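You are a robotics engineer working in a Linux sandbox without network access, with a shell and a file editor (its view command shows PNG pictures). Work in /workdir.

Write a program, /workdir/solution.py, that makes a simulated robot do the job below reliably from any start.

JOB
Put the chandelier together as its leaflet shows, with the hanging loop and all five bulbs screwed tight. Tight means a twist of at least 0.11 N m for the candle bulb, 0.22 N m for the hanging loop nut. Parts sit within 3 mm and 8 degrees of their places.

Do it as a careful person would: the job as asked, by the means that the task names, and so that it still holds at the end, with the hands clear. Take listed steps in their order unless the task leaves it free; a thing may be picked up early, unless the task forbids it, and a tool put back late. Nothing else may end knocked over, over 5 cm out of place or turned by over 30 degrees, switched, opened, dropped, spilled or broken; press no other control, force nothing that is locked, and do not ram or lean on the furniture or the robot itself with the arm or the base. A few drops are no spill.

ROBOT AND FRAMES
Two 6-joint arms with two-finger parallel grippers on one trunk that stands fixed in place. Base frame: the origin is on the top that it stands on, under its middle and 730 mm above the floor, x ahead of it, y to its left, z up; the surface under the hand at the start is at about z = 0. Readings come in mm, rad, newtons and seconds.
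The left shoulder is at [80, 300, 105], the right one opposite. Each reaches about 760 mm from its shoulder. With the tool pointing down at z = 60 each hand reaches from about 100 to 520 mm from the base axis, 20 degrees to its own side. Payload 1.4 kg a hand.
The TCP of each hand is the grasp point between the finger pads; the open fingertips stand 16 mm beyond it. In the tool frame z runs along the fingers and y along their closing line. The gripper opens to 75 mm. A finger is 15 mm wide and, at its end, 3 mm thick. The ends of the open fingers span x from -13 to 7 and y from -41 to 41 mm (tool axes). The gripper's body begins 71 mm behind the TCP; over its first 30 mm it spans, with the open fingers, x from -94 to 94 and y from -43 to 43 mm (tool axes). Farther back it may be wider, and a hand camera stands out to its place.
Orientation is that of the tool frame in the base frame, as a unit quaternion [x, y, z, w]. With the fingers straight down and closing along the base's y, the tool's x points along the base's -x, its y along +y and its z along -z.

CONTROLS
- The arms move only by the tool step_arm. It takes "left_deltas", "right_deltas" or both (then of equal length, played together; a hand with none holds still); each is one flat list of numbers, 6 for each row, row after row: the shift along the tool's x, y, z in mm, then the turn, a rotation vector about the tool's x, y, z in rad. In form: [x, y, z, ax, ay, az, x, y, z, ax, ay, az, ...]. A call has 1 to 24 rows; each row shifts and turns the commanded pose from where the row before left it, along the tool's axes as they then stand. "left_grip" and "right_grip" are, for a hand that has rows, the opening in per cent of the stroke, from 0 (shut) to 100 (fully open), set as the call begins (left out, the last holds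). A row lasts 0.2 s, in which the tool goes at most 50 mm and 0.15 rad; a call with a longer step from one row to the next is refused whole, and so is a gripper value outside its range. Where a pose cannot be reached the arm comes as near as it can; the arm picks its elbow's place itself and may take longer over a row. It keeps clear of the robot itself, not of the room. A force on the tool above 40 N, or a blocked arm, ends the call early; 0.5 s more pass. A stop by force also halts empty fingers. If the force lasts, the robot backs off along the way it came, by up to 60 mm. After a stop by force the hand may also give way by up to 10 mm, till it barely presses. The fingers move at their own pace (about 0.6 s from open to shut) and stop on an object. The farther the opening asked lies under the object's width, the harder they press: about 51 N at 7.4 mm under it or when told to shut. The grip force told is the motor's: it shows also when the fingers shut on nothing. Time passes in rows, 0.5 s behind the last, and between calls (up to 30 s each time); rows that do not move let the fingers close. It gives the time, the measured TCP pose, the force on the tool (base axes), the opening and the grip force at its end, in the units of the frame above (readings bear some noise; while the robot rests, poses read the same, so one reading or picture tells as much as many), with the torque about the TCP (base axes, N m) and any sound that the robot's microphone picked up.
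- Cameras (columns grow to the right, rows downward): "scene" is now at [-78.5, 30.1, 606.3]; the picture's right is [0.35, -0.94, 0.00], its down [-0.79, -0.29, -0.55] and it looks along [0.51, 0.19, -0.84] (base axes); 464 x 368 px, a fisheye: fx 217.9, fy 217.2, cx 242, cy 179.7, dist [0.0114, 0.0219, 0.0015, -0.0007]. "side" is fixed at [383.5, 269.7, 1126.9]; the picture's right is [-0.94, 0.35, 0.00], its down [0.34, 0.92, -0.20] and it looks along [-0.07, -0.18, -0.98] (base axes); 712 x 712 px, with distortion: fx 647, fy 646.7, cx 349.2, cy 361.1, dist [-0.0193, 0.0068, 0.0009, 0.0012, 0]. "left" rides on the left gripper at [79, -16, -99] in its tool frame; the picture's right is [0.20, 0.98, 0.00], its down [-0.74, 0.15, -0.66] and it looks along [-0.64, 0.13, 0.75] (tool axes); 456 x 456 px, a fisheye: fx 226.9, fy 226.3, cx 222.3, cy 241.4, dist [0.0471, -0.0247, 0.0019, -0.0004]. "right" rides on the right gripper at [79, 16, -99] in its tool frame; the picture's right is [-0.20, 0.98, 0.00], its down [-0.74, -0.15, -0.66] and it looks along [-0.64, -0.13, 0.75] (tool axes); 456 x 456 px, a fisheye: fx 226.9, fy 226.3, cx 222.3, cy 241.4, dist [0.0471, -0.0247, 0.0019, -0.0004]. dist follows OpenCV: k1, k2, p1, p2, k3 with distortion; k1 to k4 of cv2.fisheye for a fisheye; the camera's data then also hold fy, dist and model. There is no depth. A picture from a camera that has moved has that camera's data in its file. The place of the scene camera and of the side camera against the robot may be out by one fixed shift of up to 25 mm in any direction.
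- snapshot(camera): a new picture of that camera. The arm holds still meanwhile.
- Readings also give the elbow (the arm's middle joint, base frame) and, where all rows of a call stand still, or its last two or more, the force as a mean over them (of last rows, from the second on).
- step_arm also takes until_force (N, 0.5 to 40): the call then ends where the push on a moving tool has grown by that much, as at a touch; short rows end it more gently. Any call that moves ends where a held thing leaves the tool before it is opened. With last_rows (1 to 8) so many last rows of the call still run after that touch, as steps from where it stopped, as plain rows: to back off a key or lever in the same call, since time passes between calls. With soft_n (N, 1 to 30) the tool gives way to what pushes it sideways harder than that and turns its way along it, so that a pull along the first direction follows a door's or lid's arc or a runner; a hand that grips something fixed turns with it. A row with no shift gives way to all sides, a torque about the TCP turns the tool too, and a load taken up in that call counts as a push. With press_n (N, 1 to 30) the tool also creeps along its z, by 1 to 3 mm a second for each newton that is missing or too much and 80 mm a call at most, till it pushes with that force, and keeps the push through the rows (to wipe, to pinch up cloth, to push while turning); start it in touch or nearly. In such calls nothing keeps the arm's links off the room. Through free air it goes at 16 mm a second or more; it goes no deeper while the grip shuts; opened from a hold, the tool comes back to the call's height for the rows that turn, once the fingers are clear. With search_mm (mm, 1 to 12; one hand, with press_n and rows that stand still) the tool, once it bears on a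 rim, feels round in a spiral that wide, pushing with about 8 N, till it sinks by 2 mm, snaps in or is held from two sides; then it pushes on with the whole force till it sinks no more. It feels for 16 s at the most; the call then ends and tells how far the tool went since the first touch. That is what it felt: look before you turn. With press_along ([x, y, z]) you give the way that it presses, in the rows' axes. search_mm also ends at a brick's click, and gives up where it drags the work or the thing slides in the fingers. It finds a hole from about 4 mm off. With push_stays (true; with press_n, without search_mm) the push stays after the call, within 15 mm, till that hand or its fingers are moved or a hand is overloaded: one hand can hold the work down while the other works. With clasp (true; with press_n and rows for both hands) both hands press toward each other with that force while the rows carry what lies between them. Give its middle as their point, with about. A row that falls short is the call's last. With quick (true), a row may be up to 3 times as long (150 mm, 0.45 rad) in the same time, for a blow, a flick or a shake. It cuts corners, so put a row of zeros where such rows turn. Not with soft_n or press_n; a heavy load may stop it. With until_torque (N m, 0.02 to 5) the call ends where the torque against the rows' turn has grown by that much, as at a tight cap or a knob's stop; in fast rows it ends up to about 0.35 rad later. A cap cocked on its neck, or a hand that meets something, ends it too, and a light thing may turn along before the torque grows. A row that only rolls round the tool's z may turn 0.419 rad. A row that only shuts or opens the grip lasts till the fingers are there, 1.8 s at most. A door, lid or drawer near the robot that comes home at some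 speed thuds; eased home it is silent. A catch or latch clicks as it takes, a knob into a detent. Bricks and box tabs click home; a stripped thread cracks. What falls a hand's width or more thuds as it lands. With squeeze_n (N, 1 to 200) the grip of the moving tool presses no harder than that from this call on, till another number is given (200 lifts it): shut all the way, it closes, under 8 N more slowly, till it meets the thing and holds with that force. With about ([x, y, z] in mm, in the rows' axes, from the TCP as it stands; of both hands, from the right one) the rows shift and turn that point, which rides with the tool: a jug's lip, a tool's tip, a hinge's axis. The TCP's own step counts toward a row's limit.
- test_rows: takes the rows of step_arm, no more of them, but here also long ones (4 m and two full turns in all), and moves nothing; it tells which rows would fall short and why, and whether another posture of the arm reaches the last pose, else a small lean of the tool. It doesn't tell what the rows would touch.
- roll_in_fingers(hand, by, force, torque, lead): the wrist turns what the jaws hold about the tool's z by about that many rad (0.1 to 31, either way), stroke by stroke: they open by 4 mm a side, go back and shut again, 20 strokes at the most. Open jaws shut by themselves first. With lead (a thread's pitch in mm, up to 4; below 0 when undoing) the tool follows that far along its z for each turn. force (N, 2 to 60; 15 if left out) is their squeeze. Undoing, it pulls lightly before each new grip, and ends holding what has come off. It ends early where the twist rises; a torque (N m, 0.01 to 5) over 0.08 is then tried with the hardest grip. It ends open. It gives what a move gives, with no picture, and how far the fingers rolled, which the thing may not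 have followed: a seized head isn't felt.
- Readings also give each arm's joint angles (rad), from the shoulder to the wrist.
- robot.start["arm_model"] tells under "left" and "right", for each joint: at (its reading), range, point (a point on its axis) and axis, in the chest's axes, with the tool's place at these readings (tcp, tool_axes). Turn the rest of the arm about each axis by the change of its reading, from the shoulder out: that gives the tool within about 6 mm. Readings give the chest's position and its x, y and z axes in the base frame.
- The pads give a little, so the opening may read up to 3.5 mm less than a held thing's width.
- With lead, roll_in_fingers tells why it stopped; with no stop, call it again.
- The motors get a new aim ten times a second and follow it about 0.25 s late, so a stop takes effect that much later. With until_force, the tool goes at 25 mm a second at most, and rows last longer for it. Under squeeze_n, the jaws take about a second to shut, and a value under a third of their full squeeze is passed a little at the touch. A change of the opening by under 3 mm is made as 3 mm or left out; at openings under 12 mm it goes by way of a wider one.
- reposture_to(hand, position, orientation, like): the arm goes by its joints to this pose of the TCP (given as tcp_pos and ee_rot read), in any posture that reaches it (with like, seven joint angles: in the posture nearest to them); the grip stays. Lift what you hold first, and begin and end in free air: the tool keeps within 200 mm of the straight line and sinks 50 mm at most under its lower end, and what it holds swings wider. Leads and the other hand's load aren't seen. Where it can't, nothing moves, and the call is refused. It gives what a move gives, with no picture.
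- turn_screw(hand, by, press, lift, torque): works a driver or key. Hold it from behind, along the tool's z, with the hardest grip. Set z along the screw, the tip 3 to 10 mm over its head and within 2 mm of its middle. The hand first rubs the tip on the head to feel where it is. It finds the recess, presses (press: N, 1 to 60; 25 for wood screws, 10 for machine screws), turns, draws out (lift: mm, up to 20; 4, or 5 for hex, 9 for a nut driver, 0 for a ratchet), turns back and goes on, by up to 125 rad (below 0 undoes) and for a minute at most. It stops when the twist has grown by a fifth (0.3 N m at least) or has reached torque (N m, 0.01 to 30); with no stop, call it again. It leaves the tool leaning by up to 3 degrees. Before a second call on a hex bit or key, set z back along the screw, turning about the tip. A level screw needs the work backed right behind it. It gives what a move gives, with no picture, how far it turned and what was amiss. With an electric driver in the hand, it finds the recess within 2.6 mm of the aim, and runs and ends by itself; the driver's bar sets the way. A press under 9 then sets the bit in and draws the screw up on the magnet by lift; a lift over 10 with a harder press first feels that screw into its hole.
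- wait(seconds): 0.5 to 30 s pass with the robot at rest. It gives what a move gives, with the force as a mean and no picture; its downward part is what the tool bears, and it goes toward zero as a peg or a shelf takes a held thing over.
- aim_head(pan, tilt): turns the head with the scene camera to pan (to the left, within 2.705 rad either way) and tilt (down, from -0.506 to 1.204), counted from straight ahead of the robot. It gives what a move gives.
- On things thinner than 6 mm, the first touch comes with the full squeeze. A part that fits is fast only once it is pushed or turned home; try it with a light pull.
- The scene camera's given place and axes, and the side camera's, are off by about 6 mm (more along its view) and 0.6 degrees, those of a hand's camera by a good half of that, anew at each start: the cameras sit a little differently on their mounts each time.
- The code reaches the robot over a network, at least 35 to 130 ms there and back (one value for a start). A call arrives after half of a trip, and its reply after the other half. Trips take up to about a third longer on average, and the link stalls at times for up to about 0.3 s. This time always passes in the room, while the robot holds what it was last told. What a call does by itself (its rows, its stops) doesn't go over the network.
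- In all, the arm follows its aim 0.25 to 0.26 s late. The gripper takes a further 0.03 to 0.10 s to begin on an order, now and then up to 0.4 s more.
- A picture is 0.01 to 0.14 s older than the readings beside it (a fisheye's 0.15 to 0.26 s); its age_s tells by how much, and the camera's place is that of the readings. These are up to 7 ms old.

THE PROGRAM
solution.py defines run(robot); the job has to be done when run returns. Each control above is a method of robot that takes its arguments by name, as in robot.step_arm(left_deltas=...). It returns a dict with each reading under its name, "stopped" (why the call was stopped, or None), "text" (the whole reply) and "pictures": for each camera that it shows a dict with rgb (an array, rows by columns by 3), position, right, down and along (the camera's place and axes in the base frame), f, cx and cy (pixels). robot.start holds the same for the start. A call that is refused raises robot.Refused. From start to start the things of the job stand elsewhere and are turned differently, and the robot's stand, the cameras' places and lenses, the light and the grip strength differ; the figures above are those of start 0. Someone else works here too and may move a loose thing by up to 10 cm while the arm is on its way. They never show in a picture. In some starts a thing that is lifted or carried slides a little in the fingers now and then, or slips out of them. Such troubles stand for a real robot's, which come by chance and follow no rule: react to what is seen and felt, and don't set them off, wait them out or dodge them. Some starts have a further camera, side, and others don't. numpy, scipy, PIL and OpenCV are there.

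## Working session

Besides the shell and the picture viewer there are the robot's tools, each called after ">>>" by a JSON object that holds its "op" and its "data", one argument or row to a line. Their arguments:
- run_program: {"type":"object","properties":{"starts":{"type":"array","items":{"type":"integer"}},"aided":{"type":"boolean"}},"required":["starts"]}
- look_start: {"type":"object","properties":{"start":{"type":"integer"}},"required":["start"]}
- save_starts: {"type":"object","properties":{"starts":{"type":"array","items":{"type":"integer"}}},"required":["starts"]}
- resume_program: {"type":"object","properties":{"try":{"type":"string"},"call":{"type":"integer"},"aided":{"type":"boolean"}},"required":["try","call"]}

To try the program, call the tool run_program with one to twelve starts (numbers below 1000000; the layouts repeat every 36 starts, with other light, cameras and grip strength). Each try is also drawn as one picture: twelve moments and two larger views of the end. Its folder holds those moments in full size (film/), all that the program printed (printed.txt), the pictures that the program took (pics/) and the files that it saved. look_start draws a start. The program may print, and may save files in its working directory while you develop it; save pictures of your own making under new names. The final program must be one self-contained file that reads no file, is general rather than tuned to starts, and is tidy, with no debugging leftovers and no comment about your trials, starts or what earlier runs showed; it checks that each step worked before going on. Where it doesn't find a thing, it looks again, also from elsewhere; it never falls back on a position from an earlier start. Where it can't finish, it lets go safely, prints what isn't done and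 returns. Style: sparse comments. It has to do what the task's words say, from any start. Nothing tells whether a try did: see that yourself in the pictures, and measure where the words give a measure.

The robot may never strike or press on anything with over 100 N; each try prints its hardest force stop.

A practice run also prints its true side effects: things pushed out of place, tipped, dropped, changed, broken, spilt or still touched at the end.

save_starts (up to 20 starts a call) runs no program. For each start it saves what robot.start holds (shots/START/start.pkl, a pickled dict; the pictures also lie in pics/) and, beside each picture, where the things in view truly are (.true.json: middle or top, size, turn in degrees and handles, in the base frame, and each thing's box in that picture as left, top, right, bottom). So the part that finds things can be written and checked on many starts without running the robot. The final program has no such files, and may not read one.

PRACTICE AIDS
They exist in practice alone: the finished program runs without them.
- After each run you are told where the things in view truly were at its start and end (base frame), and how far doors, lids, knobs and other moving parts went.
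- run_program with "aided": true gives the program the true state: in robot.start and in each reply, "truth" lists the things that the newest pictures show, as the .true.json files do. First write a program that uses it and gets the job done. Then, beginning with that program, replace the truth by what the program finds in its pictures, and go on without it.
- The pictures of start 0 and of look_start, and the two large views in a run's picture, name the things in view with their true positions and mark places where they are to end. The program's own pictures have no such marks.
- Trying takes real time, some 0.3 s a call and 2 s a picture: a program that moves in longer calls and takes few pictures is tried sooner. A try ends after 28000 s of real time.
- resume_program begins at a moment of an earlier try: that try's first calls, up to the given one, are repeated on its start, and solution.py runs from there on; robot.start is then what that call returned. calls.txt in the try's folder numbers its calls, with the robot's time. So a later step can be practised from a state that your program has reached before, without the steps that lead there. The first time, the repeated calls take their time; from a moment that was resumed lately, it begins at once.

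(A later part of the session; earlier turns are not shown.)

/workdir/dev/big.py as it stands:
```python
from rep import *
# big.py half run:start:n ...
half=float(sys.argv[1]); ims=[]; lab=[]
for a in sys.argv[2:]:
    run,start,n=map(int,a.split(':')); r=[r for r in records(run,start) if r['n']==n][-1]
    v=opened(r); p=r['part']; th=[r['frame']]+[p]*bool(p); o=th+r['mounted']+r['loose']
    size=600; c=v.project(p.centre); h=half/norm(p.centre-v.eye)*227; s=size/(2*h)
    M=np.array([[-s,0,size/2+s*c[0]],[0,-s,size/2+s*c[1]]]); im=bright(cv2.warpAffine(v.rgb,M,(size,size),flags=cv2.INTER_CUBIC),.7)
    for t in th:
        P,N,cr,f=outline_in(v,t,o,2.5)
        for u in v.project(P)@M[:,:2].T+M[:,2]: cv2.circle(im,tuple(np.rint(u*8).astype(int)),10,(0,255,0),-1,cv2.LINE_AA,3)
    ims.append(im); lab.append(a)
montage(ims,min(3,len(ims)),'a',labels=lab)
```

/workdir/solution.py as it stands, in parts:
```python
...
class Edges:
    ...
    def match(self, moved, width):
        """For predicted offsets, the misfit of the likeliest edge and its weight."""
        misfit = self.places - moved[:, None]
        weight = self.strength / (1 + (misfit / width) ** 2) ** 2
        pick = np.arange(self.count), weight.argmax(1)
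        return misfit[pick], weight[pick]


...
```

>>> {"op": "run_program", "data": {
  "starts": [26,27,28,29,30,31,32,33]
}}

```text
start 26: the program ran to its end; ended at 2662 s after 1678 calls; force stops 0; side effects: none; picture: runs/022_start26/film.png
truly, at the start (base frame, mm): chandelier frame middle [397.0, -110.0, 115.0], turned -90.0 degrees; brass drip cup middle [485.0, 265.0, 27.0], turned -90.0 degrees; candle sleeve middle [222.0, 265.0, 40.0], turned -68.0 degrees; brass drip cup middle [485.0, 180.0, 27.0], turned -90.0 degrees; candle sleeve middle [149.0, 168.0, 12.0], turned -85.0 degrees; brass drip cup middle [485.0, 95.0, 27.0], turned -90.0 degrees; candle sleeve middle [277.0, 283.0, 40.0], turned 30.0 degrees; brass drip cup middle [400.0, 265.0, 27.0], turned -90.0 degrees; candle sleeve middle [251.0, 147.0, 40.0], turned 68.0 degrees; brass drip cup middle [400.0, 180.0, 27.0], turned -90.0 degrees; candle sleeve middle [153.0, 219.0, 12.0], turned 87.0 degrees; brass column foot middle [438.0, -560.0, 8.0], turned 10.0 degrees; wooden column vase middle [344.0, -607.0, 18.0], turned -119.0 degrees; green column ball middle [176.0, -501.0, 17.0], turned 93.0 degrees; brass column neck middle [151.0, -393.0, 8.0], turned 57.0 degrees; candle bulb middle [530.0, -571.0, 18.0], turned -72.0 degrees
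truly, at the end (base frame, mm): chandelier frame middle [389.0, -105.0, 115.0], turned -95.0 degrees; brass drip cup middle [425.0, 8.0, 99.0], turned -137.0 degrees; candle sleeve middle [405.0, -222.0, 123.0], turned -134.0 degrees; brass drip cup middle [273.0, -167.0, 99.0], turned -133.0 degrees; candle sleeve middle [285.0, -24.0, 123.0], turned -68.0 degrees; brass drip cup middle [499.0, -115.0, 99.0], turned -104.0 degrees; candle sleeve middle [425.0, 8.0, 123.0], turned -26.0 degrees; brass drip cup middle [285.0, -24.0, 99.0], turned -133.0 degrees; candle sleeve middle [499.0, -115.0, 123.0], turned 25.0 degrees; brass drip cup middle [405.0, -222.0, 99.0], turned -134.0 degrees; candle sleeve middle [273.0, -167.0, 123.0], turned -49.0 degrees; brass column foot middle [377.0, -104.0, 95.0], turned 89.0 degrees; wooden column vase middle [378.0, -104.0, 128.0], turned -144.0 degrees; green column ball middle [378.0, -103.0, 170.0], turned 138.0 degrees; brass column neck middle [377.0, -103.0, 194.0], turned -62.0 degrees; candle bulb middle [285.0, -24.0, 184.0], turned 178.0 degrees
loop: stopped in row 1 (right hand): the held thing left the tool; the commanded pose is now the measured one
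bulb: the bulb has rolled away

start 27: the program ran to its end; ended at 2412 s after 1593 calls; force stops 0; side effects: none; picture: runs/022_start27/film.png
truly, at the start (base frame, mm): chandelier frame middle [397.0, 90.0, 115.0], turned -90.0 degrees; brass drip cup middle [485.0, 465.0, 27.0], turned -90.0 degrees; candle sleeve middle [378.0, 523.0, 28.0], turned 120.0 degrees; brass drip cup middle [485.0, 380.0, 27.0], turned -90.0 degrees; candle sleeve middle [583.0, 502.0, 12.0], turned -95.0 degrees; brass drip cup middle [485.0, 295.0, 27.0], turned -90.0 degrees; candle sleeve middle [265.0, 422.0, 40.0], turned -47.0 degrees; brass drip cup middle [400.0, 465.0, 27.0], turned -90.0 degrees; candle sleeve middle [222.0, 351.0, 40.0], turned 176.0 degrees; brass drip cup middle [400.0, 380.0, 27.0], turned -90.0 degrees; candle sleeve middle [273.0, 299.0, 40.0], turned -56.0 degrees; brass column foot middle [390.0, -378.0, 8.0], turned -20.0 degrees; wooden column vase middle [513.0, -183.0, 37.0], turned -177.0 degrees; green column ball middle [356.0, -306.0, 29.0], turned -173.0 degrees; brass column neck middle [207.0, -123.0, 20.0], turned 103.0 degrees; candle bulb middle [255.0, -227.0, 29.0], turned -70.0 degrees
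truly, at the end (base frame, mm): chandelier frame middle [396.0, 94.0, 115.0], turned -93.0 degrees; brass drip cup middle [417.0, -23.0, 99.0], turned -165.0 degrees; candle sleeve middle [417.0, -23.0, 123.0], turned 41.0 degrees; brass drip cup middle [427.0, 208.0, 99.0], turned -113.0 degrees; candle sleeve middle [282.0, 27.0, 123.0], turned 105.0 degrees; brass drip cup middle [506.0, 89.0, 99.0], turned -123.0 degrees; candle sleeve middle [427.0, 208.0, 123.0], turned -93.0 degrees; brass drip cup middle [283.0, 27.0, 99.0], turned -173.0 degrees; candle sleeve middle [289.0, 170.0, 123.0], turned 164.0 degrees; brass drip cup middle [289.0, 170.0, 99.0], turned -133.0 degrees; candle sleeve middle [506.0, 89.0, 123.0], turned -100.0 degrees; brass column foot middle [384.0, 95.0, 95.0], turned 1.0 degrees; wooden column vase middle [384.0, 95.0, 128.0], turned -142.0 degrees; green column ball middle [384.0, 94.0, 170.0], turned -124.0 degrees; brass column neck middle [384.0, 94.0, 194.0], turned 149.0 degrees; candle bulb middle [417.0, -23.0, 184.0], turned -99.0 degrees

start 28: the program ran to its end; ended at 2647 s after 1649 calls; force stops 0; side effects: none; picture: runs/022_start28/film.png
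truly, at the start (base frame, mm): chandelier frame middle [371.0, 88.0, 115.0], turned 84.0 degrees; brass drip cup middle [466.0, 462.0, 27.0], turned -89.0 degrees; candle sleeve middle [205.0, 290.0, 40.0], turned -102.0 degrees; brass drip cup middle [467.0, 377.0, 27.0], turned -89.0 degrees; candle sleeve middle [414.0, 288.0, 40.0], turned 105.0 degrees; brass drip cup middle [469.0, 292.0, 27.0], turned -89.0 degrees; candle sleeve middle [260.0, 401.0, 40.0], turned -43.0 degrees; brass drip cup middle [381.0, 460.0, 27.0], turned -89.0 degrees; candle sleeve middle [350.0, 304.0, 40.0], turned -140.0 degrees; brass drip cup middle [382.0, 375.0, 27.0], turned -89.0 degrees; candle sleeve middle [193.0, 197.0, 40.0], turned 73.0 degrees; brass column foot middle [383.0, -362.0, 14.0], turned 171.0 degrees; wooden column vase middle [245.0, -361.0, 25.0], turned -148.0 degrees; green column ball middle [202.0, -91.0, 29.0], turned -2.0 degrees; brass column neck middle [499.0, -229.0, 20.0], turned 107.0 degrees; candle bulb middle [563.0, -204.0, 16.0], turned 80.0 degrees
truly, at the end (base frame, mm): chandelier frame middle [364.0, 94.0, 115.0], turned 74.0 degrees; brass drip cup middle [490.0, 131.0, 99.0], turned -131.0 degrees; candle sleeve middle [307.0, -11.0, 123.0], turned -139.0 degrees; brass drip cup middle [371.0, 212.0, 99.0], turned -130.0 degrees; candle sleeve middle [490.0, 131.0, 123.0], turned 76.0 degrees; brass drip cup middle [307.0, -11.0, 99.0], turned -152.0 degrees; candle sleeve middle [258.0, 124.0, 123.0], turned -131.0 degrees; brass drip cup middle [258.0, 124.0, 99.0], turned -163.0 degrees; candle sleeve middle [372.0, 212.0, 123.0], turned -164.0 degrees; brass drip cup middle [450.0, -6.0, 99.0], turned -142.0 degrees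; candle sleeve middle [450.0, -6.0, 123.0], turned 32.0 degrees; brass column foot middle [375.0, 91.0, 95.0], turned -118.0 degrees; wooden column vase middle [375.0, 91.0, 128.0], turned -31.0 degrees; green column ball middle [375.0, 90.0, 170.0], turned 28.0 degrees; brass column neck middle [375.0, 90.0, 194.0], turned -152.0 degrees; candle bulb middle [490.0, 131.0, 184.0], turned -3.0 degrees
cup: stopped in row 8 (left hand): the held thing left the tool; the commanded pose is now the measured one
cup: stopped in row 8 (left hand): the held thing left the tool; the commanded pose is now the measured one
bulb: the bulb has slipped

start 29: the program ran to its end; ended at 1904 s after 1220 calls; force stops 0; side effects: none; picture: runs/022_start29/film.png
truly, at the start (base frame, mm): chandelier frame middle [384.0, 15.0, 115.0], turned -178.0 degrees; brass drip cup middle [487.0, 402.0, 27.0], turned -88.0 degrees; candle sleeve middle [313.0, 213.0, 40.0], turned -75.0 degrees; brass drip cup middle [490.0, 317.0, 27.0], turned -88.0 degrees; candle sleeve middle [231.0, 214.0, 40.0], turned -70.0 degrees; brass drip cup middle [492.0, 232.0, 27.0], turned -88.0 degrees; candle sleeve middle [274.0, 365.0, 40.0], turned 2.0 degrees; brass drip cup middle [402.0, 399.0, 27.0], turned -88.0 degrees; candle sleeve middle [448.0, 175.0, 40.0], turned -54.0 degrees; brass drip cup middle [405.0, 314.0, 27.0], turned -88.0 degrees; candle sleeve middle [274.0, 422.0, 40.0], turned 72.0 degrees; brass column foot middle [568.0, -415.0, 14.0], turned -154.0 degrees; wooden column vase middle [201.0, -392.0, 25.0], turned -66.0 degrees; green column ball middle [407.0, -281.0, 29.0], turned -91.0 degrees; brass column neck middle [271.0, -462.0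, 8.0], turned 173.0 degrees; candle bulb middle [531.0, -153.0, 29.0], turned 90.0 degrees
truly, at the end (base frame, mm): chandelier frame middle [383.0, 19.0, 115.0], turned 180.0 degrees; brass drip cup middle [382.0, -91.0, 99.0], turned -176.0 degrees; candle sleeve middle [382.0, -92.0, 123.0], turned -126.0 degrees; brass drip cup middle [499.0, -8.0, 99.0], turned -138.0 degrees; candle sleeve middle [499.0, -8.0, 123.0], turned -121.0 degrees; brass drip cup middle [312.0, 129.0, 99.0], turned -115.0 degrees; candle sleeve middle [312.0, 130.0, 123.0], turned -67.0 degrees; brass drip cup middle [267.0, -7.0, 99.0], turned -157.0 degrees; candle sleeve middle [267.0, -7.0, 123.0], turned -58.0 degrees; brass drip cup middle [455.0, 129.0, 99.0], turned -115.0 degrees; candle sleeve middle [455.0, 128.0, 123.0], turned 13.0 degrees; brass column foot middle [264.0, -183.0, 20.0], turned 96.0 degrees; wooden column vase middle [201.0, -392.0, 25.0], turned -66.0 degrees; green column ball middle [407.0, -281.0, 29.0], turned -91.0 degrees; brass column neck middle [271.0, -462.0, 8.0], turned 173.0 degrees; candle bulb middle [498.0, -8.0, 184.0], turned -107.0 degrees
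foot: the foot has slipped
foot: it is held the wrong way
foot: it is held the wrong way
[79 154s] FAILED 0 foot
bulb: the bulb isn't where it was
bulb: the bulb has come off
bulb: the arm fell short

start 30: the program ran to its end; ended at 2876 s after 1748 calls; force stops 0; side effects: none; picture: runs/022_start30/film.png
truly, at the start (base frame, mm): chandelier frame middle [397.0, -10.0, 115.0], turned -90.0 degrees; brass drip cup middle [485.0, 365.0, 27.0], turned -90.0 degrees; candle sleeve middle [342.0, 178.0, 40.0], turned -37.0 degrees; brass drip cup middle [485.0, 280.0, 27.0], turned -90.0 degrees; candle sleeve middle [274.0, 460.0, 12.0], turned 177.0 degrees; brass drip cup middle [485.0, 195.0, 27.0], turned -90.0 degrees; candle sleeve middle [216.0, 401.0, 40.0], turned 32.0 degrees; brass drip cup middle [400.0, 365.0, 27.0], turned -90.0 degrees; candle sleeve middle [230.0, 113.0, 40.0], turned 157.0 degrees; brass drip cup middle [400.0, 280.0, 27.0], turned -90.0 degrees; candle sleeve middle [267.0, 325.0, 40.0], turned -96.0 degrees; brass column foot middle [402.0, -185.0, 20.0], turned -170.0 degrees; wooden column vase middle [429.0, -381.0, 37.0], turned -9.0 degrees; green column ball middle [562.0, -285.0, 17.0], turned -83.0 degrees; brass column neck middle [202.0, -307.0, 20.0], turned -134.0 degrees; candle bulb middle [270.0, -417.0, 29.0], turned 154.0 degrees
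truly, at the end (base frame, mm): chandelier frame middle [396.0, -9.0, 115.0], turned -96.0 degrees; brass drip cup middle [506.0, -20.0, 99.0], turned -132.0 degrees; candle sleeve middle [506.0, -20.0, 123.0], turned -47.0 degrees; brass drip cup middle [411.0, -127.0, 99.0], turned -148.0 degrees; candle sleeve middle [293.0, 73.0, 123.0], turned -151.0 degrees; brass drip cup middle [280.0, -70.0, 99.0], turned -145.0 degrees; candle sleeve middle [280.0, -70.0, 123.0], turned -102.0 degrees; brass drip cup middle [433.0, 103.0, 99.0], turned -135.0 degrees; candle sleeve middle [411.0, -127.0, 123.0], turned 122.0 degrees; brass drip cup middle [294.0, 72.0, 99.0], turned -122.0 degrees; candle sleeve middle [434.0, 104.0, 123.0], turned -160.0 degrees; brass column foot middle [385.0, -9.0, 95.0], turned 164.0 degrees; wooden column vase middle [384.0, -8.0, 128.0], turned 32.0 degrees; green column ball middle [385.0, -8.0, 170.0], turned -34.0 degrees; brass column neck middle [385.0, -8.0, 194.0], turned -79.0 degrees; candle bulb middle [506.0, -20.0, 184.0], turned -105.0 degrees
vase: stopped in row 8 (right hand): the held thing left the tool; the commanded pose is now the measured one
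vase: the vase isn't where it was
cup: stopped in row 7 (left hand): the held thing left the tool; the commanded pose is now the measured one
bulb: the bulb has come off

start 31: the program ran to its end; ended at 1051 s after 695 calls; force stops 0; side effects: none; picture: runs/022_start31/film.png
truly, at the start (base frame, mm): chandelier frame middle [402.0, 99.0, 115.0], turned -90.0 degrees; brass drip cup middle [488.0, 474.0, 27.0], turned -90.0 degrees; candle sleeve middle [381.0, 270.0, 40.0], turned 29.0 degrees; brass drip cup middle [488.0, 389.0, 27.0], turned -90.0 degrees; candle sleeve middle [159.0, 500.0, 12.0], turned 93.0 degrees; brass drip cup middle [489.0, 304.0, 27.0], turned -90.0 degrees; candle sleeve middle [573.0, 419.0, 12.0], turned 82.0 degrees; brass drip cup middle [403.0, 474.0, 27.0], turned -90.0 degrees; candle sleeve middle [221.0, 212.0, 40.0], turned 152.0 degrees; brass drip cup middle [403.0, 389.0, 27.0], turned -90.0 degrees; candle sleeve middle [262.0, 288.0, 40.0], turned -48.0 degrees; brass column foot middle [435.0, -190.0, 20.0], turned -132.0 degrees; wooden column vase middle [237.0, -311.0, 37.0], turned -174.0 degrees; green column ball middle [471.0, -374.0, 17.0], turned -41.0 degrees; brass column neck middle [167.0, -108.0, 8.0], turned -136.0 degrees; candle bulb middle [581.0, -292.0, 17.0], turned -22.0 degrees
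truly, at the end (base frame, mm): chandelier frame middle [402.0, 99.0, 115.0], turned -89.0 degrees; brass drip cup middle [430.0, -17.0, 99.0], turned -163.0 degrees; candle sleeve middle [430.0, -18.0, 123.0], turned -5.0 degrees; brass drip cup middle [513.0, 99.0, 99.0], turned -146.0 degrees; candle sleeve middle [292.0, 25.0, 123.0], turned 48.0 degrees; brass drip cup middle [427.0, 214.0, 99.0], turned -99.0 degrees; candle sleeve middle [573.0, 419.0, 12.0], turned 82.0 degrees; brass drip cup middle [292.0, 169.0, 99.0], turned -144.0 degrees; candle sleeve middle [513.0, 100.0, 123.0], turned 116.0 degrees; brass drip cup middle [292.0, 26.0, 99.0], turned -150.0 degrees; candle sleeve middle [427.0, 215.0, 123.0], turned -78.0 degrees; brass column foot middle [435.0, -190.0, 20.0], turned -132.0 degrees; wooden column vase middle [237.0, -311.0, 37.0], turned -174.0 degrees; green column ball middle [471.0, -374.0, 17.0], turned -41.0 degrees; brass column neck middle [167.0, -108.0, 8.0], turned -136.0 degrees; candle bulb middle [581.0, -292.0, 17.0], turned -22.0 degrees
foot: the foot isn't where it was
foot: the foot isn't where it was
foot: the foot isn't where it was
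[230 473s] FAILED 0 foot
sleeve: no sleeve in sight
sleeve: no sleeve in sight
sleeve: no sleeve in sight
[695 1051s] FAILED 14 sleeve

start 32: the program ran to its end; ended at 2997 s after 1945 calls; force stops 0; side effects: none; picture: runs/022_start32/film.png
truly, at the start (base frame, mm): chandelier frame middle [397.0, -10.0, 115.0], turned -90.0 degrees; brass drip cup middle [485.0, 365.0, 27.0], turned -90.0 degrees; candle sleeve middle [280.0, 186.0, 40.0], turned -106.0 degrees; brass drip cup middle [485.0, 280.0, 27.0], turned -90.0 degrees; candle sleeve middle [291.0, 333.0, 40.0], turned -107.0 degrees; brass drip cup middle [485.0, 195.0, 27.0], turned -90.0 degrees; candle sleeve middle [143.0, 283.0, 12.0], turned -76.0 degrees; brass drip cup middle [400.0, 365.0, 27.0], turned -90.0 degrees; candle sleeve middle [348.0, 443.0, 12.0], turned 2.0 degrees; brass drip cup middle [400.0, 280.0, 27.0], turned -90.0 degrees; candle sleeve middle [199.0, 203.0, 40.0], turned -52.0 degrees; brass column foot middle [161.0, -302.0, 8.0], turned 16.0 degrees; wooden column vase middle [171.0, -215.0, 25.0], turned 30.0 degrees; green column ball middle [308.0, -472.0, 17.0], turned -37.0 degrees; brass column neck middle [394.0, -409.0, 20.0], turned 5.0 degrees; candle bulb middle [576.0, -416.0, 16.0], turned 4.0 degrees
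truly, at the end (base frame, mm): chandelier frame middle [385.0, -4.0, 115.0], turned -100.0 degrees; brass drip cup middle [493.0, -24.0, 99.0], turned -152.0 degrees; candle sleeve middle [493.0, -24.0, 123.0], turned -160.0 degrees; brass drip cup middle [390.0, -123.0, 99.0], turned -151.0 degrees; candle sleeve middle [431.0, 106.0, 123.0], turned -166.0 degrees; brass drip cup middle [289.0, 86.0, 99.0], turned -139.0 degrees; candle sleeve middle [289.0, 86.0, 123.0], turned 162.0 degrees; brass drip cup middle [431.0, 105.0, 99.0], turned -142.0 degrees; candle sleeve middle [264.0, -56.0, 123.0], turned 88.0 degrees; brass drip cup middle [264.0, -55.0, 99.0], turned -160.0 degrees; candle sleeve middle [390.0, -123.0, 123.0], turned -110.0 degrees; brass column foot middle [373.0, -3.0, 95.0], turned 26.0 degrees; wooden column vase middle [374.0, -2.0, 128.0], turned 120.0 degrees; green column ball middle [373.0, -1.0, 170.0], turned 26.0 degrees; brass column neck middle [373.0, -2.0, 194.0], turned 54.0 degrees; candle bulb middle [264.0, -55.0, 184.0], turned 26.0 degrees
cup: the grip missed
bulb: it is held the wrong way
bulb: it is held the wrong way
bulb: no free way

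start 33: the program ran to its end; ended at 2619 s after 1652 calls; force stops 0; side effects: none; picture: runs/022_start33/film.png
truly, at the start (base frame, mm): chandelier frame middle [397.0, 140.0, 115.0], turned -90.0 degrees; brass drip cup middle [485.0, 515.0, 27.0], turned -90.0 degrees; candle sleeve middle [150.0, 457.0, 12.0], turned 84.0 degrees; brass drip cup middle [485.0, 430.0, 27.0], turned -90.0 degrees; candle sleeve middle [586.0, 400.0, 12.0], turned -93.0 degrees; brass drip cup middle [485.0, 345.0, 27.0], turned -90.0 degrees; candle sleeve middle [227.0, 326.0, 40.0], turned 102.0 degrees; brass drip cup middle [400.0, 515.0, 27.0], turned -90.0 degrees; candle sleeve middle [290.0, 361.0, 40.0], turned -60.0 degrees; brass drip cup middle [400.0, 430.0, 27.0], turned -90.0 degrees; candle sleeve middle [238.0, 160.0, 40.0], turned 121.0 degrees; brass column foot middle [527.0, -308.0, 8.0], turned 139.0 degrees; wooden column vase middle [527.0, -142.0, 37.0], turned -6.0 degrees; green column ball middle [154.0, -90.0, 18.0], turned 95.0 degrees; brass column neck middle [158.0, -188.0, 8.0], turned 144.0 degrees; candle bulb middle [304.0, -112.0, 29.0], turned -1.0 degrees
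truly, at the end (base frame, mm): chandelier frame middle [396.0, 137.0, 115.0], turned -89.0 degrees; brass drip cup middle [287.0, 63.0, 99.0], turned -157.0 degrees; candle sleeve middle [287.0, 63.0, 123.0], turned -129.0 degrees; brass drip cup middle [425.0, 23.0, 99.0], turned -157.0 degrees; candle sleeve middle [284.0, 206.0, 123.0], turned 86.0 degrees; brass drip cup middle [283.0, 206.0, 99.0], turned -119.0 degrees; candle sleeve middle [425.0, 22.0, 123.0], turned 68.0 degrees; brass drip cup middle [506.0, 141.0, 99.0], turned -148.0 degrees; candle sleeve middle [506.0, 141.0, 123.0], turned -107.0 degrees; brass drip cup middle [418.0, 254.0, 99.0], turned -117.0 degrees; candle sleeve middle [418.0, 254.0, 123.0], turned 135.0 degrees; brass column foot middle [384.0, 137.0, 95.0], turned -97.0 degrees; wooden column vase middle [384.0, 137.0, 128.0], turned 3.0 degrees; green column ball middle [384.0, 137.0, 170.0], turned -138.0 degrees; brass column neck middle [384.0, 137.0, 194.0], turned 155.0 degrees; candle bulb middle [506.0, 140.0, 184.0], turned 151.0 degrees
```

```bash
cd /workdir; ls runs | tail -9; for s in 26 27 28 29 30 31 32 33; do echo == $s; grep -E "TROUBLE|FAILED|CRASH|found|END" runs/022_start$s/log.txt | cut -c1-110; done
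```

```text
021_start25
022_start26
022_start27
022_start28
022_start29
022_start30
022_start31
022_start32
022_start33
== 26
[46 83s] found {}
[249 429s] TROUBLE stopped in row 1 (right hand): the held thing left the tool; the commanded pose is now the 
[1270 1902s] TROUBLE the bulb has rolled away
[1678 2662s] checkpoint END cpu 389
== 27
[54 94s] found {}
[1593 2412s] checkpoint END cpu 314
== 28
[54 96s] found {}
[480 758s] TROUBLE stopped in row 8 (left hand): the held thing left the tool; the commanded pose is now the m
[668 1023s] TROUBLE stopped in row 8 (left hand): the held thing left the tool; the commanded pose is now the 
[1478 2346s] TROUBLE the bulb has slipped
[1649 2647s] checkpoint END cpu 348
== 29
[54 94s] found {}
[78 151s] TROUBLE the foot has slipped
[79 154s] TROUBLE it is held the wrong way
[79 154s] TROUBLE it is held the wrong way
[79 154s] FAILED 0 foot
[497 608s] TROUBLE the bulb isn't where it was
[514 634s] TROUBLE the bulb has come off
[732 1023s] TROUBLE the arm fell short
[1220 1904s] checkpoint END cpu 238
== 30
[52 92s] found {}
[109 207s] TROUBLE stopped in row 8 (right hand): the held thing left the tool; the commanded pose is now the 
[158 302s] TROUBLE the vase isn't where it was
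[694 1152s] TROUBLE stopped in row 7 (left hand): the held thing left the tool; the commanded pose is now the 
[1338 2106s] TROUBLE the bulb has come off
[1748 2876s] checkpoint END cpu 423
== 31
[100 190s] found {'sleeve': 4}
[110 225s] TROUBLE the foot isn't where it was
[172 352s] TROUBLE the foot isn't where it was
[230 473s] TROUBLE the foot isn't where it was
[230 473s] FAILED 0 foot
[597 879s] TROUBLE no sleeve in sight
[647 968s] TROUBLE no sleeve in sight
[695 1051s] TROUBLE no sleeve in sight
[695 1051s] FAILED 14 sleeve
[695 1051s] checkpoint END cpu 186
== 32
[54 97s] found {}
[500 801s] TROUBLE the grip missed
[1051 1452s] TROUBLE it is held the wrong way
[1126 1574s] TROUBLE it is held the wrong way
[1496 2192s] TROUBLE no free way
[1945 2997s] checkpoint END cpu 413
== 33
[54 98s] found {}
[1652 2619s] checkpoint END cpu 349
```

View /workdir/runs/022_start27/film.png

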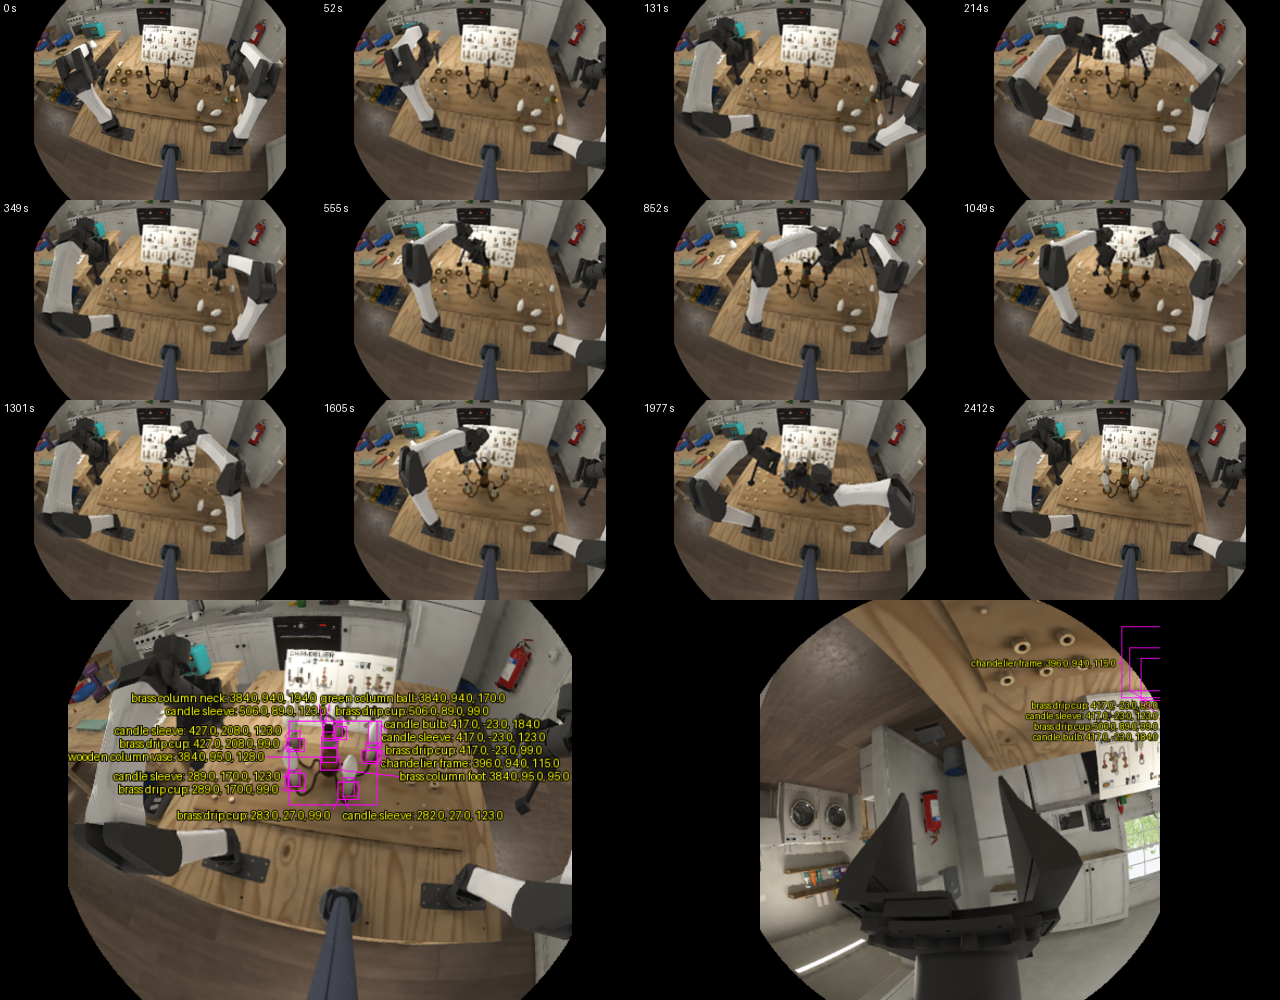

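```bash
cd /workdir && for s in 26 27 28 29 30 31 32 33; do echo $s $(stat -c %y runs/022_start$s/solution.py runs/022_start$s/ck_[0-9][0-9].pkl runs/022_start$s/film.png 2>/dev/null| cut -c12-19 | tr '\n' ' '); done; du -sh runs; df -h /workdir | tail -1; cat > dev/tight.py <<'EOF'
import sys,glob,re
# per screwed part: number of strokes, turns, last strokes, regrips, time
for d in sorted(glob.glob('/workdir/runs/%03d_start*'%int(sys.argv[1]))):
    if len(sys.argv)>2 and d.split('start')[-1] not in sys.argv[2:]: continue
    S=[];name='';t0=0;rg=0;out=[]
    for l in open(d+'/log.txt'):
        t=re.match(r'\[\d+ (\d+)s',l)
        if 'SEAT' in l or 'END' in l:
            if S: out.append('%s %dr %.1ft %ds: '%(name,rg,sum(s[0] for s in S)/360,int(t[1])-t0)+' '.join('%s%.2f'%('' if s[4] else '!',s[2]) for s in S[-3:])+' h%.1f D%.0f'%(S[-1][1],sum(s[3] for s in S)))
            S=[];name=l.split('SEAT')[-1].split('cpu')[0].strip()[:4];t0=int(t[1]);rg=0
        m=re.search(r'stroke (\w+) (\S+)/\S+ height (\S+) dragged (\S+) (\w+) .*\] (\S+) (\S+)$',l)
        if m: S.append((float(m[2]),float(m[3]),float(m[6]),float(m[4]),m[1]=='True'))
        rg+='regrip' in l
    print(d.split('start')[-1],' | '.join(out))
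EOF
python3 dev/tight.py 22
```

```text
26 02:59:43 03:01:45 03:03:36 00:00:00
27 02:59:35 03:01:55 03:03:49 00:00:00
28 03:00:13 03:02:40 03:04:31 00:00:00
29 03:00:12 03:02:40 03:04:04 00:00:00
30 03:00:01 03:02:26 03:04:21 00:00:00
31 02:59:43 00:00:00
32 03:00:04 03:02:35 00:00:00
33 02:59:35 03:01:57 00:00:00
7.2G	runs
/dev/vda        252G  9.0G   73G  12% /
26 4 lo 14r 4.0t 449s: 0.20 0.44 0.79 h0.3 D4 | 15 b 18r 3.0t 360s: 0.16 0.31 0.62 h0.6 D-1 | 16 b 9r 3.0t 205s: 0.14 0.21 0.52 h0.6 D2 | 17 b 9r 3.1t 373s: 0.22 0.33 0.88 h0.7 D1 | 18 b 9r 3.0t 195s: 0.13 0.17 0.60 h0.9 D2 | 19 b 9r 3.0t 230s: 0.12 0.27 0.94 h0.8 D3
27 4 lo 12r 4.2t 391s: 0.16 0.49 0.79 h0.3 D3 | 15 b 20r 3.0t 332s: 0.09 0.24 0.62 h0.5 D0 | 16 b 9r 3.0t 204s: 0.19 0.20 0.70 h0.7 D1 | 17 b 8r 3.0t 209s: 0.23 0.33 0.56 h0.6 D2 | 18 b 11r 3.0t 233s: 0.14 0.26 0.84 h0.8 D0 | 19 b 8r 3.0t 228s: 0.25 0.33 0.88 h0.8 D1
28 4 lo 12r 4.1t 326s: 0.12 0.30 0.54 h0.3 D6 | 15 b 12r 3.0t 285s: 0.18 0.29 0.76 h0.5 D-0 | 16 b 10r 3.0t 215s: 0.15 0.25 0.65 h0.6 D-0 | 17 b 8r 3.1t 200s: 0.22 0.36 0.93 h0.8 D11 | 18 b 8r 3.1t 232s: 0.14 0.25 0.72 h0.8 D2 | 19 b 9r 3.0t 326s: 0.18 0.24 0.92 h0.9 D1
29 15 b 15r 3.0t 369s: 0.14 0.26 0.65 h0.5 D2 | 16 b 10r 3.0t 264s: 0.11 0.21 0.54 h0.7 D1 | 17 b 8r 3.0t 194s: 0.21 0.30 0.90 h0.7 D4 | 18 b 9r 3.0t 219s: 0.14 0.29 0.79 h0.9 D0 | 19 b 8r 3.0t 255s: 0.14 0.22 0.60 h0.8 D2
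30 4 lo 12r 4.0t 360s: 0.12 0.42 0.58 h0.3 D1 | 15 b 18r 3.0t 304s: 0.30 0.35 0.65 h0.7 D-2 | 16 b 8r 3.0t 182s: 0.20 0.31 0.96 h0.8 D4 | 17 b 10r 3.7t 429s: 0.21 0.30 0.86 h0.7 D1 | 18 b 8r 3.0t 209s: 0.18 0.30 0.72 h0.8 D2 | 19 b 8r 3.0t 241s: 0.16 0.32 0.74 h0.7 D2
31 
32 4 lo 13r 4.1t 358s: 0.16 0.13 0.52 h0.3 D1 | 15 b 18r 3.1t 579s: 0.14 0.28 0.63 h0.5 D-0 | 16 b 9r 3.0t 205s: 0.18 0.25 0.99 h0.6 D1 | 17 b 8r 3.1t 349s: 0.18 0.32 0.83 h0.6 D7 | 18 b 8r 3.0t 240s: 0.14 0.31 0.57 h0.8 D1 | 19 b 8r 3.0t 237s: 0.21 0.33 1.01 h0.7 D3
33 4 lo 12r 4.0t 352s: 0.45 0.42 0.61 h0.1 D1 | 15 b 19r 3.1t 328s: 0.13 0.12 0.50 h0.6 D0 | 16 b 9r 3.1t 235s: 0.21 0.30 0.65 h0.6 D1 | 17 b 9r 3.0t 255s: 0.16 0.30 0.51 h0.7 D1 | 18 b 8r 3.1t 292s: 0.11 0.29 0.50 h0.8 D1 | 19 b 9r 3.0t 272s: 0.21 0.37 0.92 h0.8 D4
```

```bash
cd /workdir && sed -n 1,30p runs/022_start29/log.txt | cut -c1-170; echo; sed -n 1,16p runs/022_start31/log.txt | cut -c1-170
```

```text
[54 94s] found {}
[54 94s] checkpoint SEAT 0 foot cpu 22
[58 118s] inspect foot 0.69 [-1.96 -0.13 -0.33  0.01  0.07 -0.26] 14.94
[58 118s] PICK foot right 2.02 direct 0 [ 566.45 -412.61   13.48] 60.00
[60 130s] take 14 [ 0.53 -0.06  0.7  -0.01 -0.   -0.  ]
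[62 132s] take 0 [ 0.11 -0.23 -0.1  -0.    0.    0.  ]
[64 134s] grasp error [ 1.84 -0.12  0.54 -0.01 -0.01 -0.  ]
[66 135s] retry part (0.15 81) (0.41 76)
[66 135s] grasp error [ 1.44  0.29  3.08 -0.   -0.01 -0.  ]
[68 136s] retry part (0.16 77) (0.30 81)
[68 136s] grasp error [-0.29 -1.19  0.27  0.03 -0.   -0.  ]
[69 138s] width 52.20 54
[71 141s] in hand [ 1.67  0.65 -0.09  0.01 -0.03 -0.02]
[71 141s] put on 0.08 release 0.00
[73 149s] watch 170.00
[75 149s] retry part (0.18 102) (0.45 92)
[75 149s] enter [ -4.88   0.39 -17.2 ] [-40.16  50.75] [380.12  29.1    0.97]
[77 151s] retry part (0.07 63) (0.22 71)
[78 151s] retry part (0.18 80) (0.30 64)
[78 151s] TROUBLE the foot has slipped
[79 154s] TROUBLE it is held the wrong way
[79 154s] TROUBLE it is held the wrong way
[79 154s] FAILED 0 foot
[83 160s] TEXT heard: thud
[84 164s] checkpoint SEAT 5 cup cpu 35
[84 164s] PICK cup left 0.30 direct 0 [485.95 320.3   27.  ] 45.00
[86 168s] take 14 [ 0.64 -0.    0.01 -0.    0.   -0.  ]
[88 170s] take 0 [-0.11 -0.06  0.07  0.   -0.    0.  ]
[90 171s] grasp error [ 2.44 -1.76  2.01 -0.   -0.01 -0.  ]
[92 172s] grasp error [0.08 0.69 0.84 0.   0.   0.01]

[100 190s] found {'sleeve': 4}
[100 190s] checkpoint SEAT 0 foot cpu 30
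[104 203s] inspect foot 1.05 [-0.42  0.29  0.39  0.01  0.01  1.61] 0.28
[104 203s] PICK foot left 4.96 direct 0 [ 439.39 -188.92   20.29] 45.00
[108 223s] take 14 [ 0.42 -0.44 -0.35 -0.   -0.01 -0.  ]
[110 225s] retry part (0.20 85) (0.21 75)
[110 225s] TROUBLE the foot isn't where it was
[117 240s] find on 0.01 [-2.47 -2.19 84.39 -0.09  0.12 -0.  ]
[167 332s] inspect foot 1.04 [-0.47  0.08  0.35  0.02  0.02 -0.01] 0.40
[167 332s] PICK foot left 5.04 direct 0 [ 439.19 -188.79   20.25] 45.00
[170 350s] take 14 [ 0.28 -0.3  -0.19 -0.   -0.01 -0.  ]
[172 352s] retry part (0.21 84) (0.21 86)
[172 352s] TROUBLE the foot isn't where it was
[179 367s] find on 0.01 [  1.74   2.3  103.13   0.1    0.03  -0.  ]
[225 453s] inspect foot 1.05 [-0.12  0.13  0.09  0.    0.   -0.24] 0.11
[225 453s] PICK foot left 4.98 direct 0 [ 439.12 -188.76   20.25] 45.00
```

```bash
cd /workdir && grep -h heard runs/022_start*/log.txt | sed 's/.*TEXT//' | sort | uniq -c; python3 dev/big.py 50 22:31:108 22:31:110 22:29:66 22:29:75 22:29:77 22:29:78
```

```text
      1  heard: thud
```

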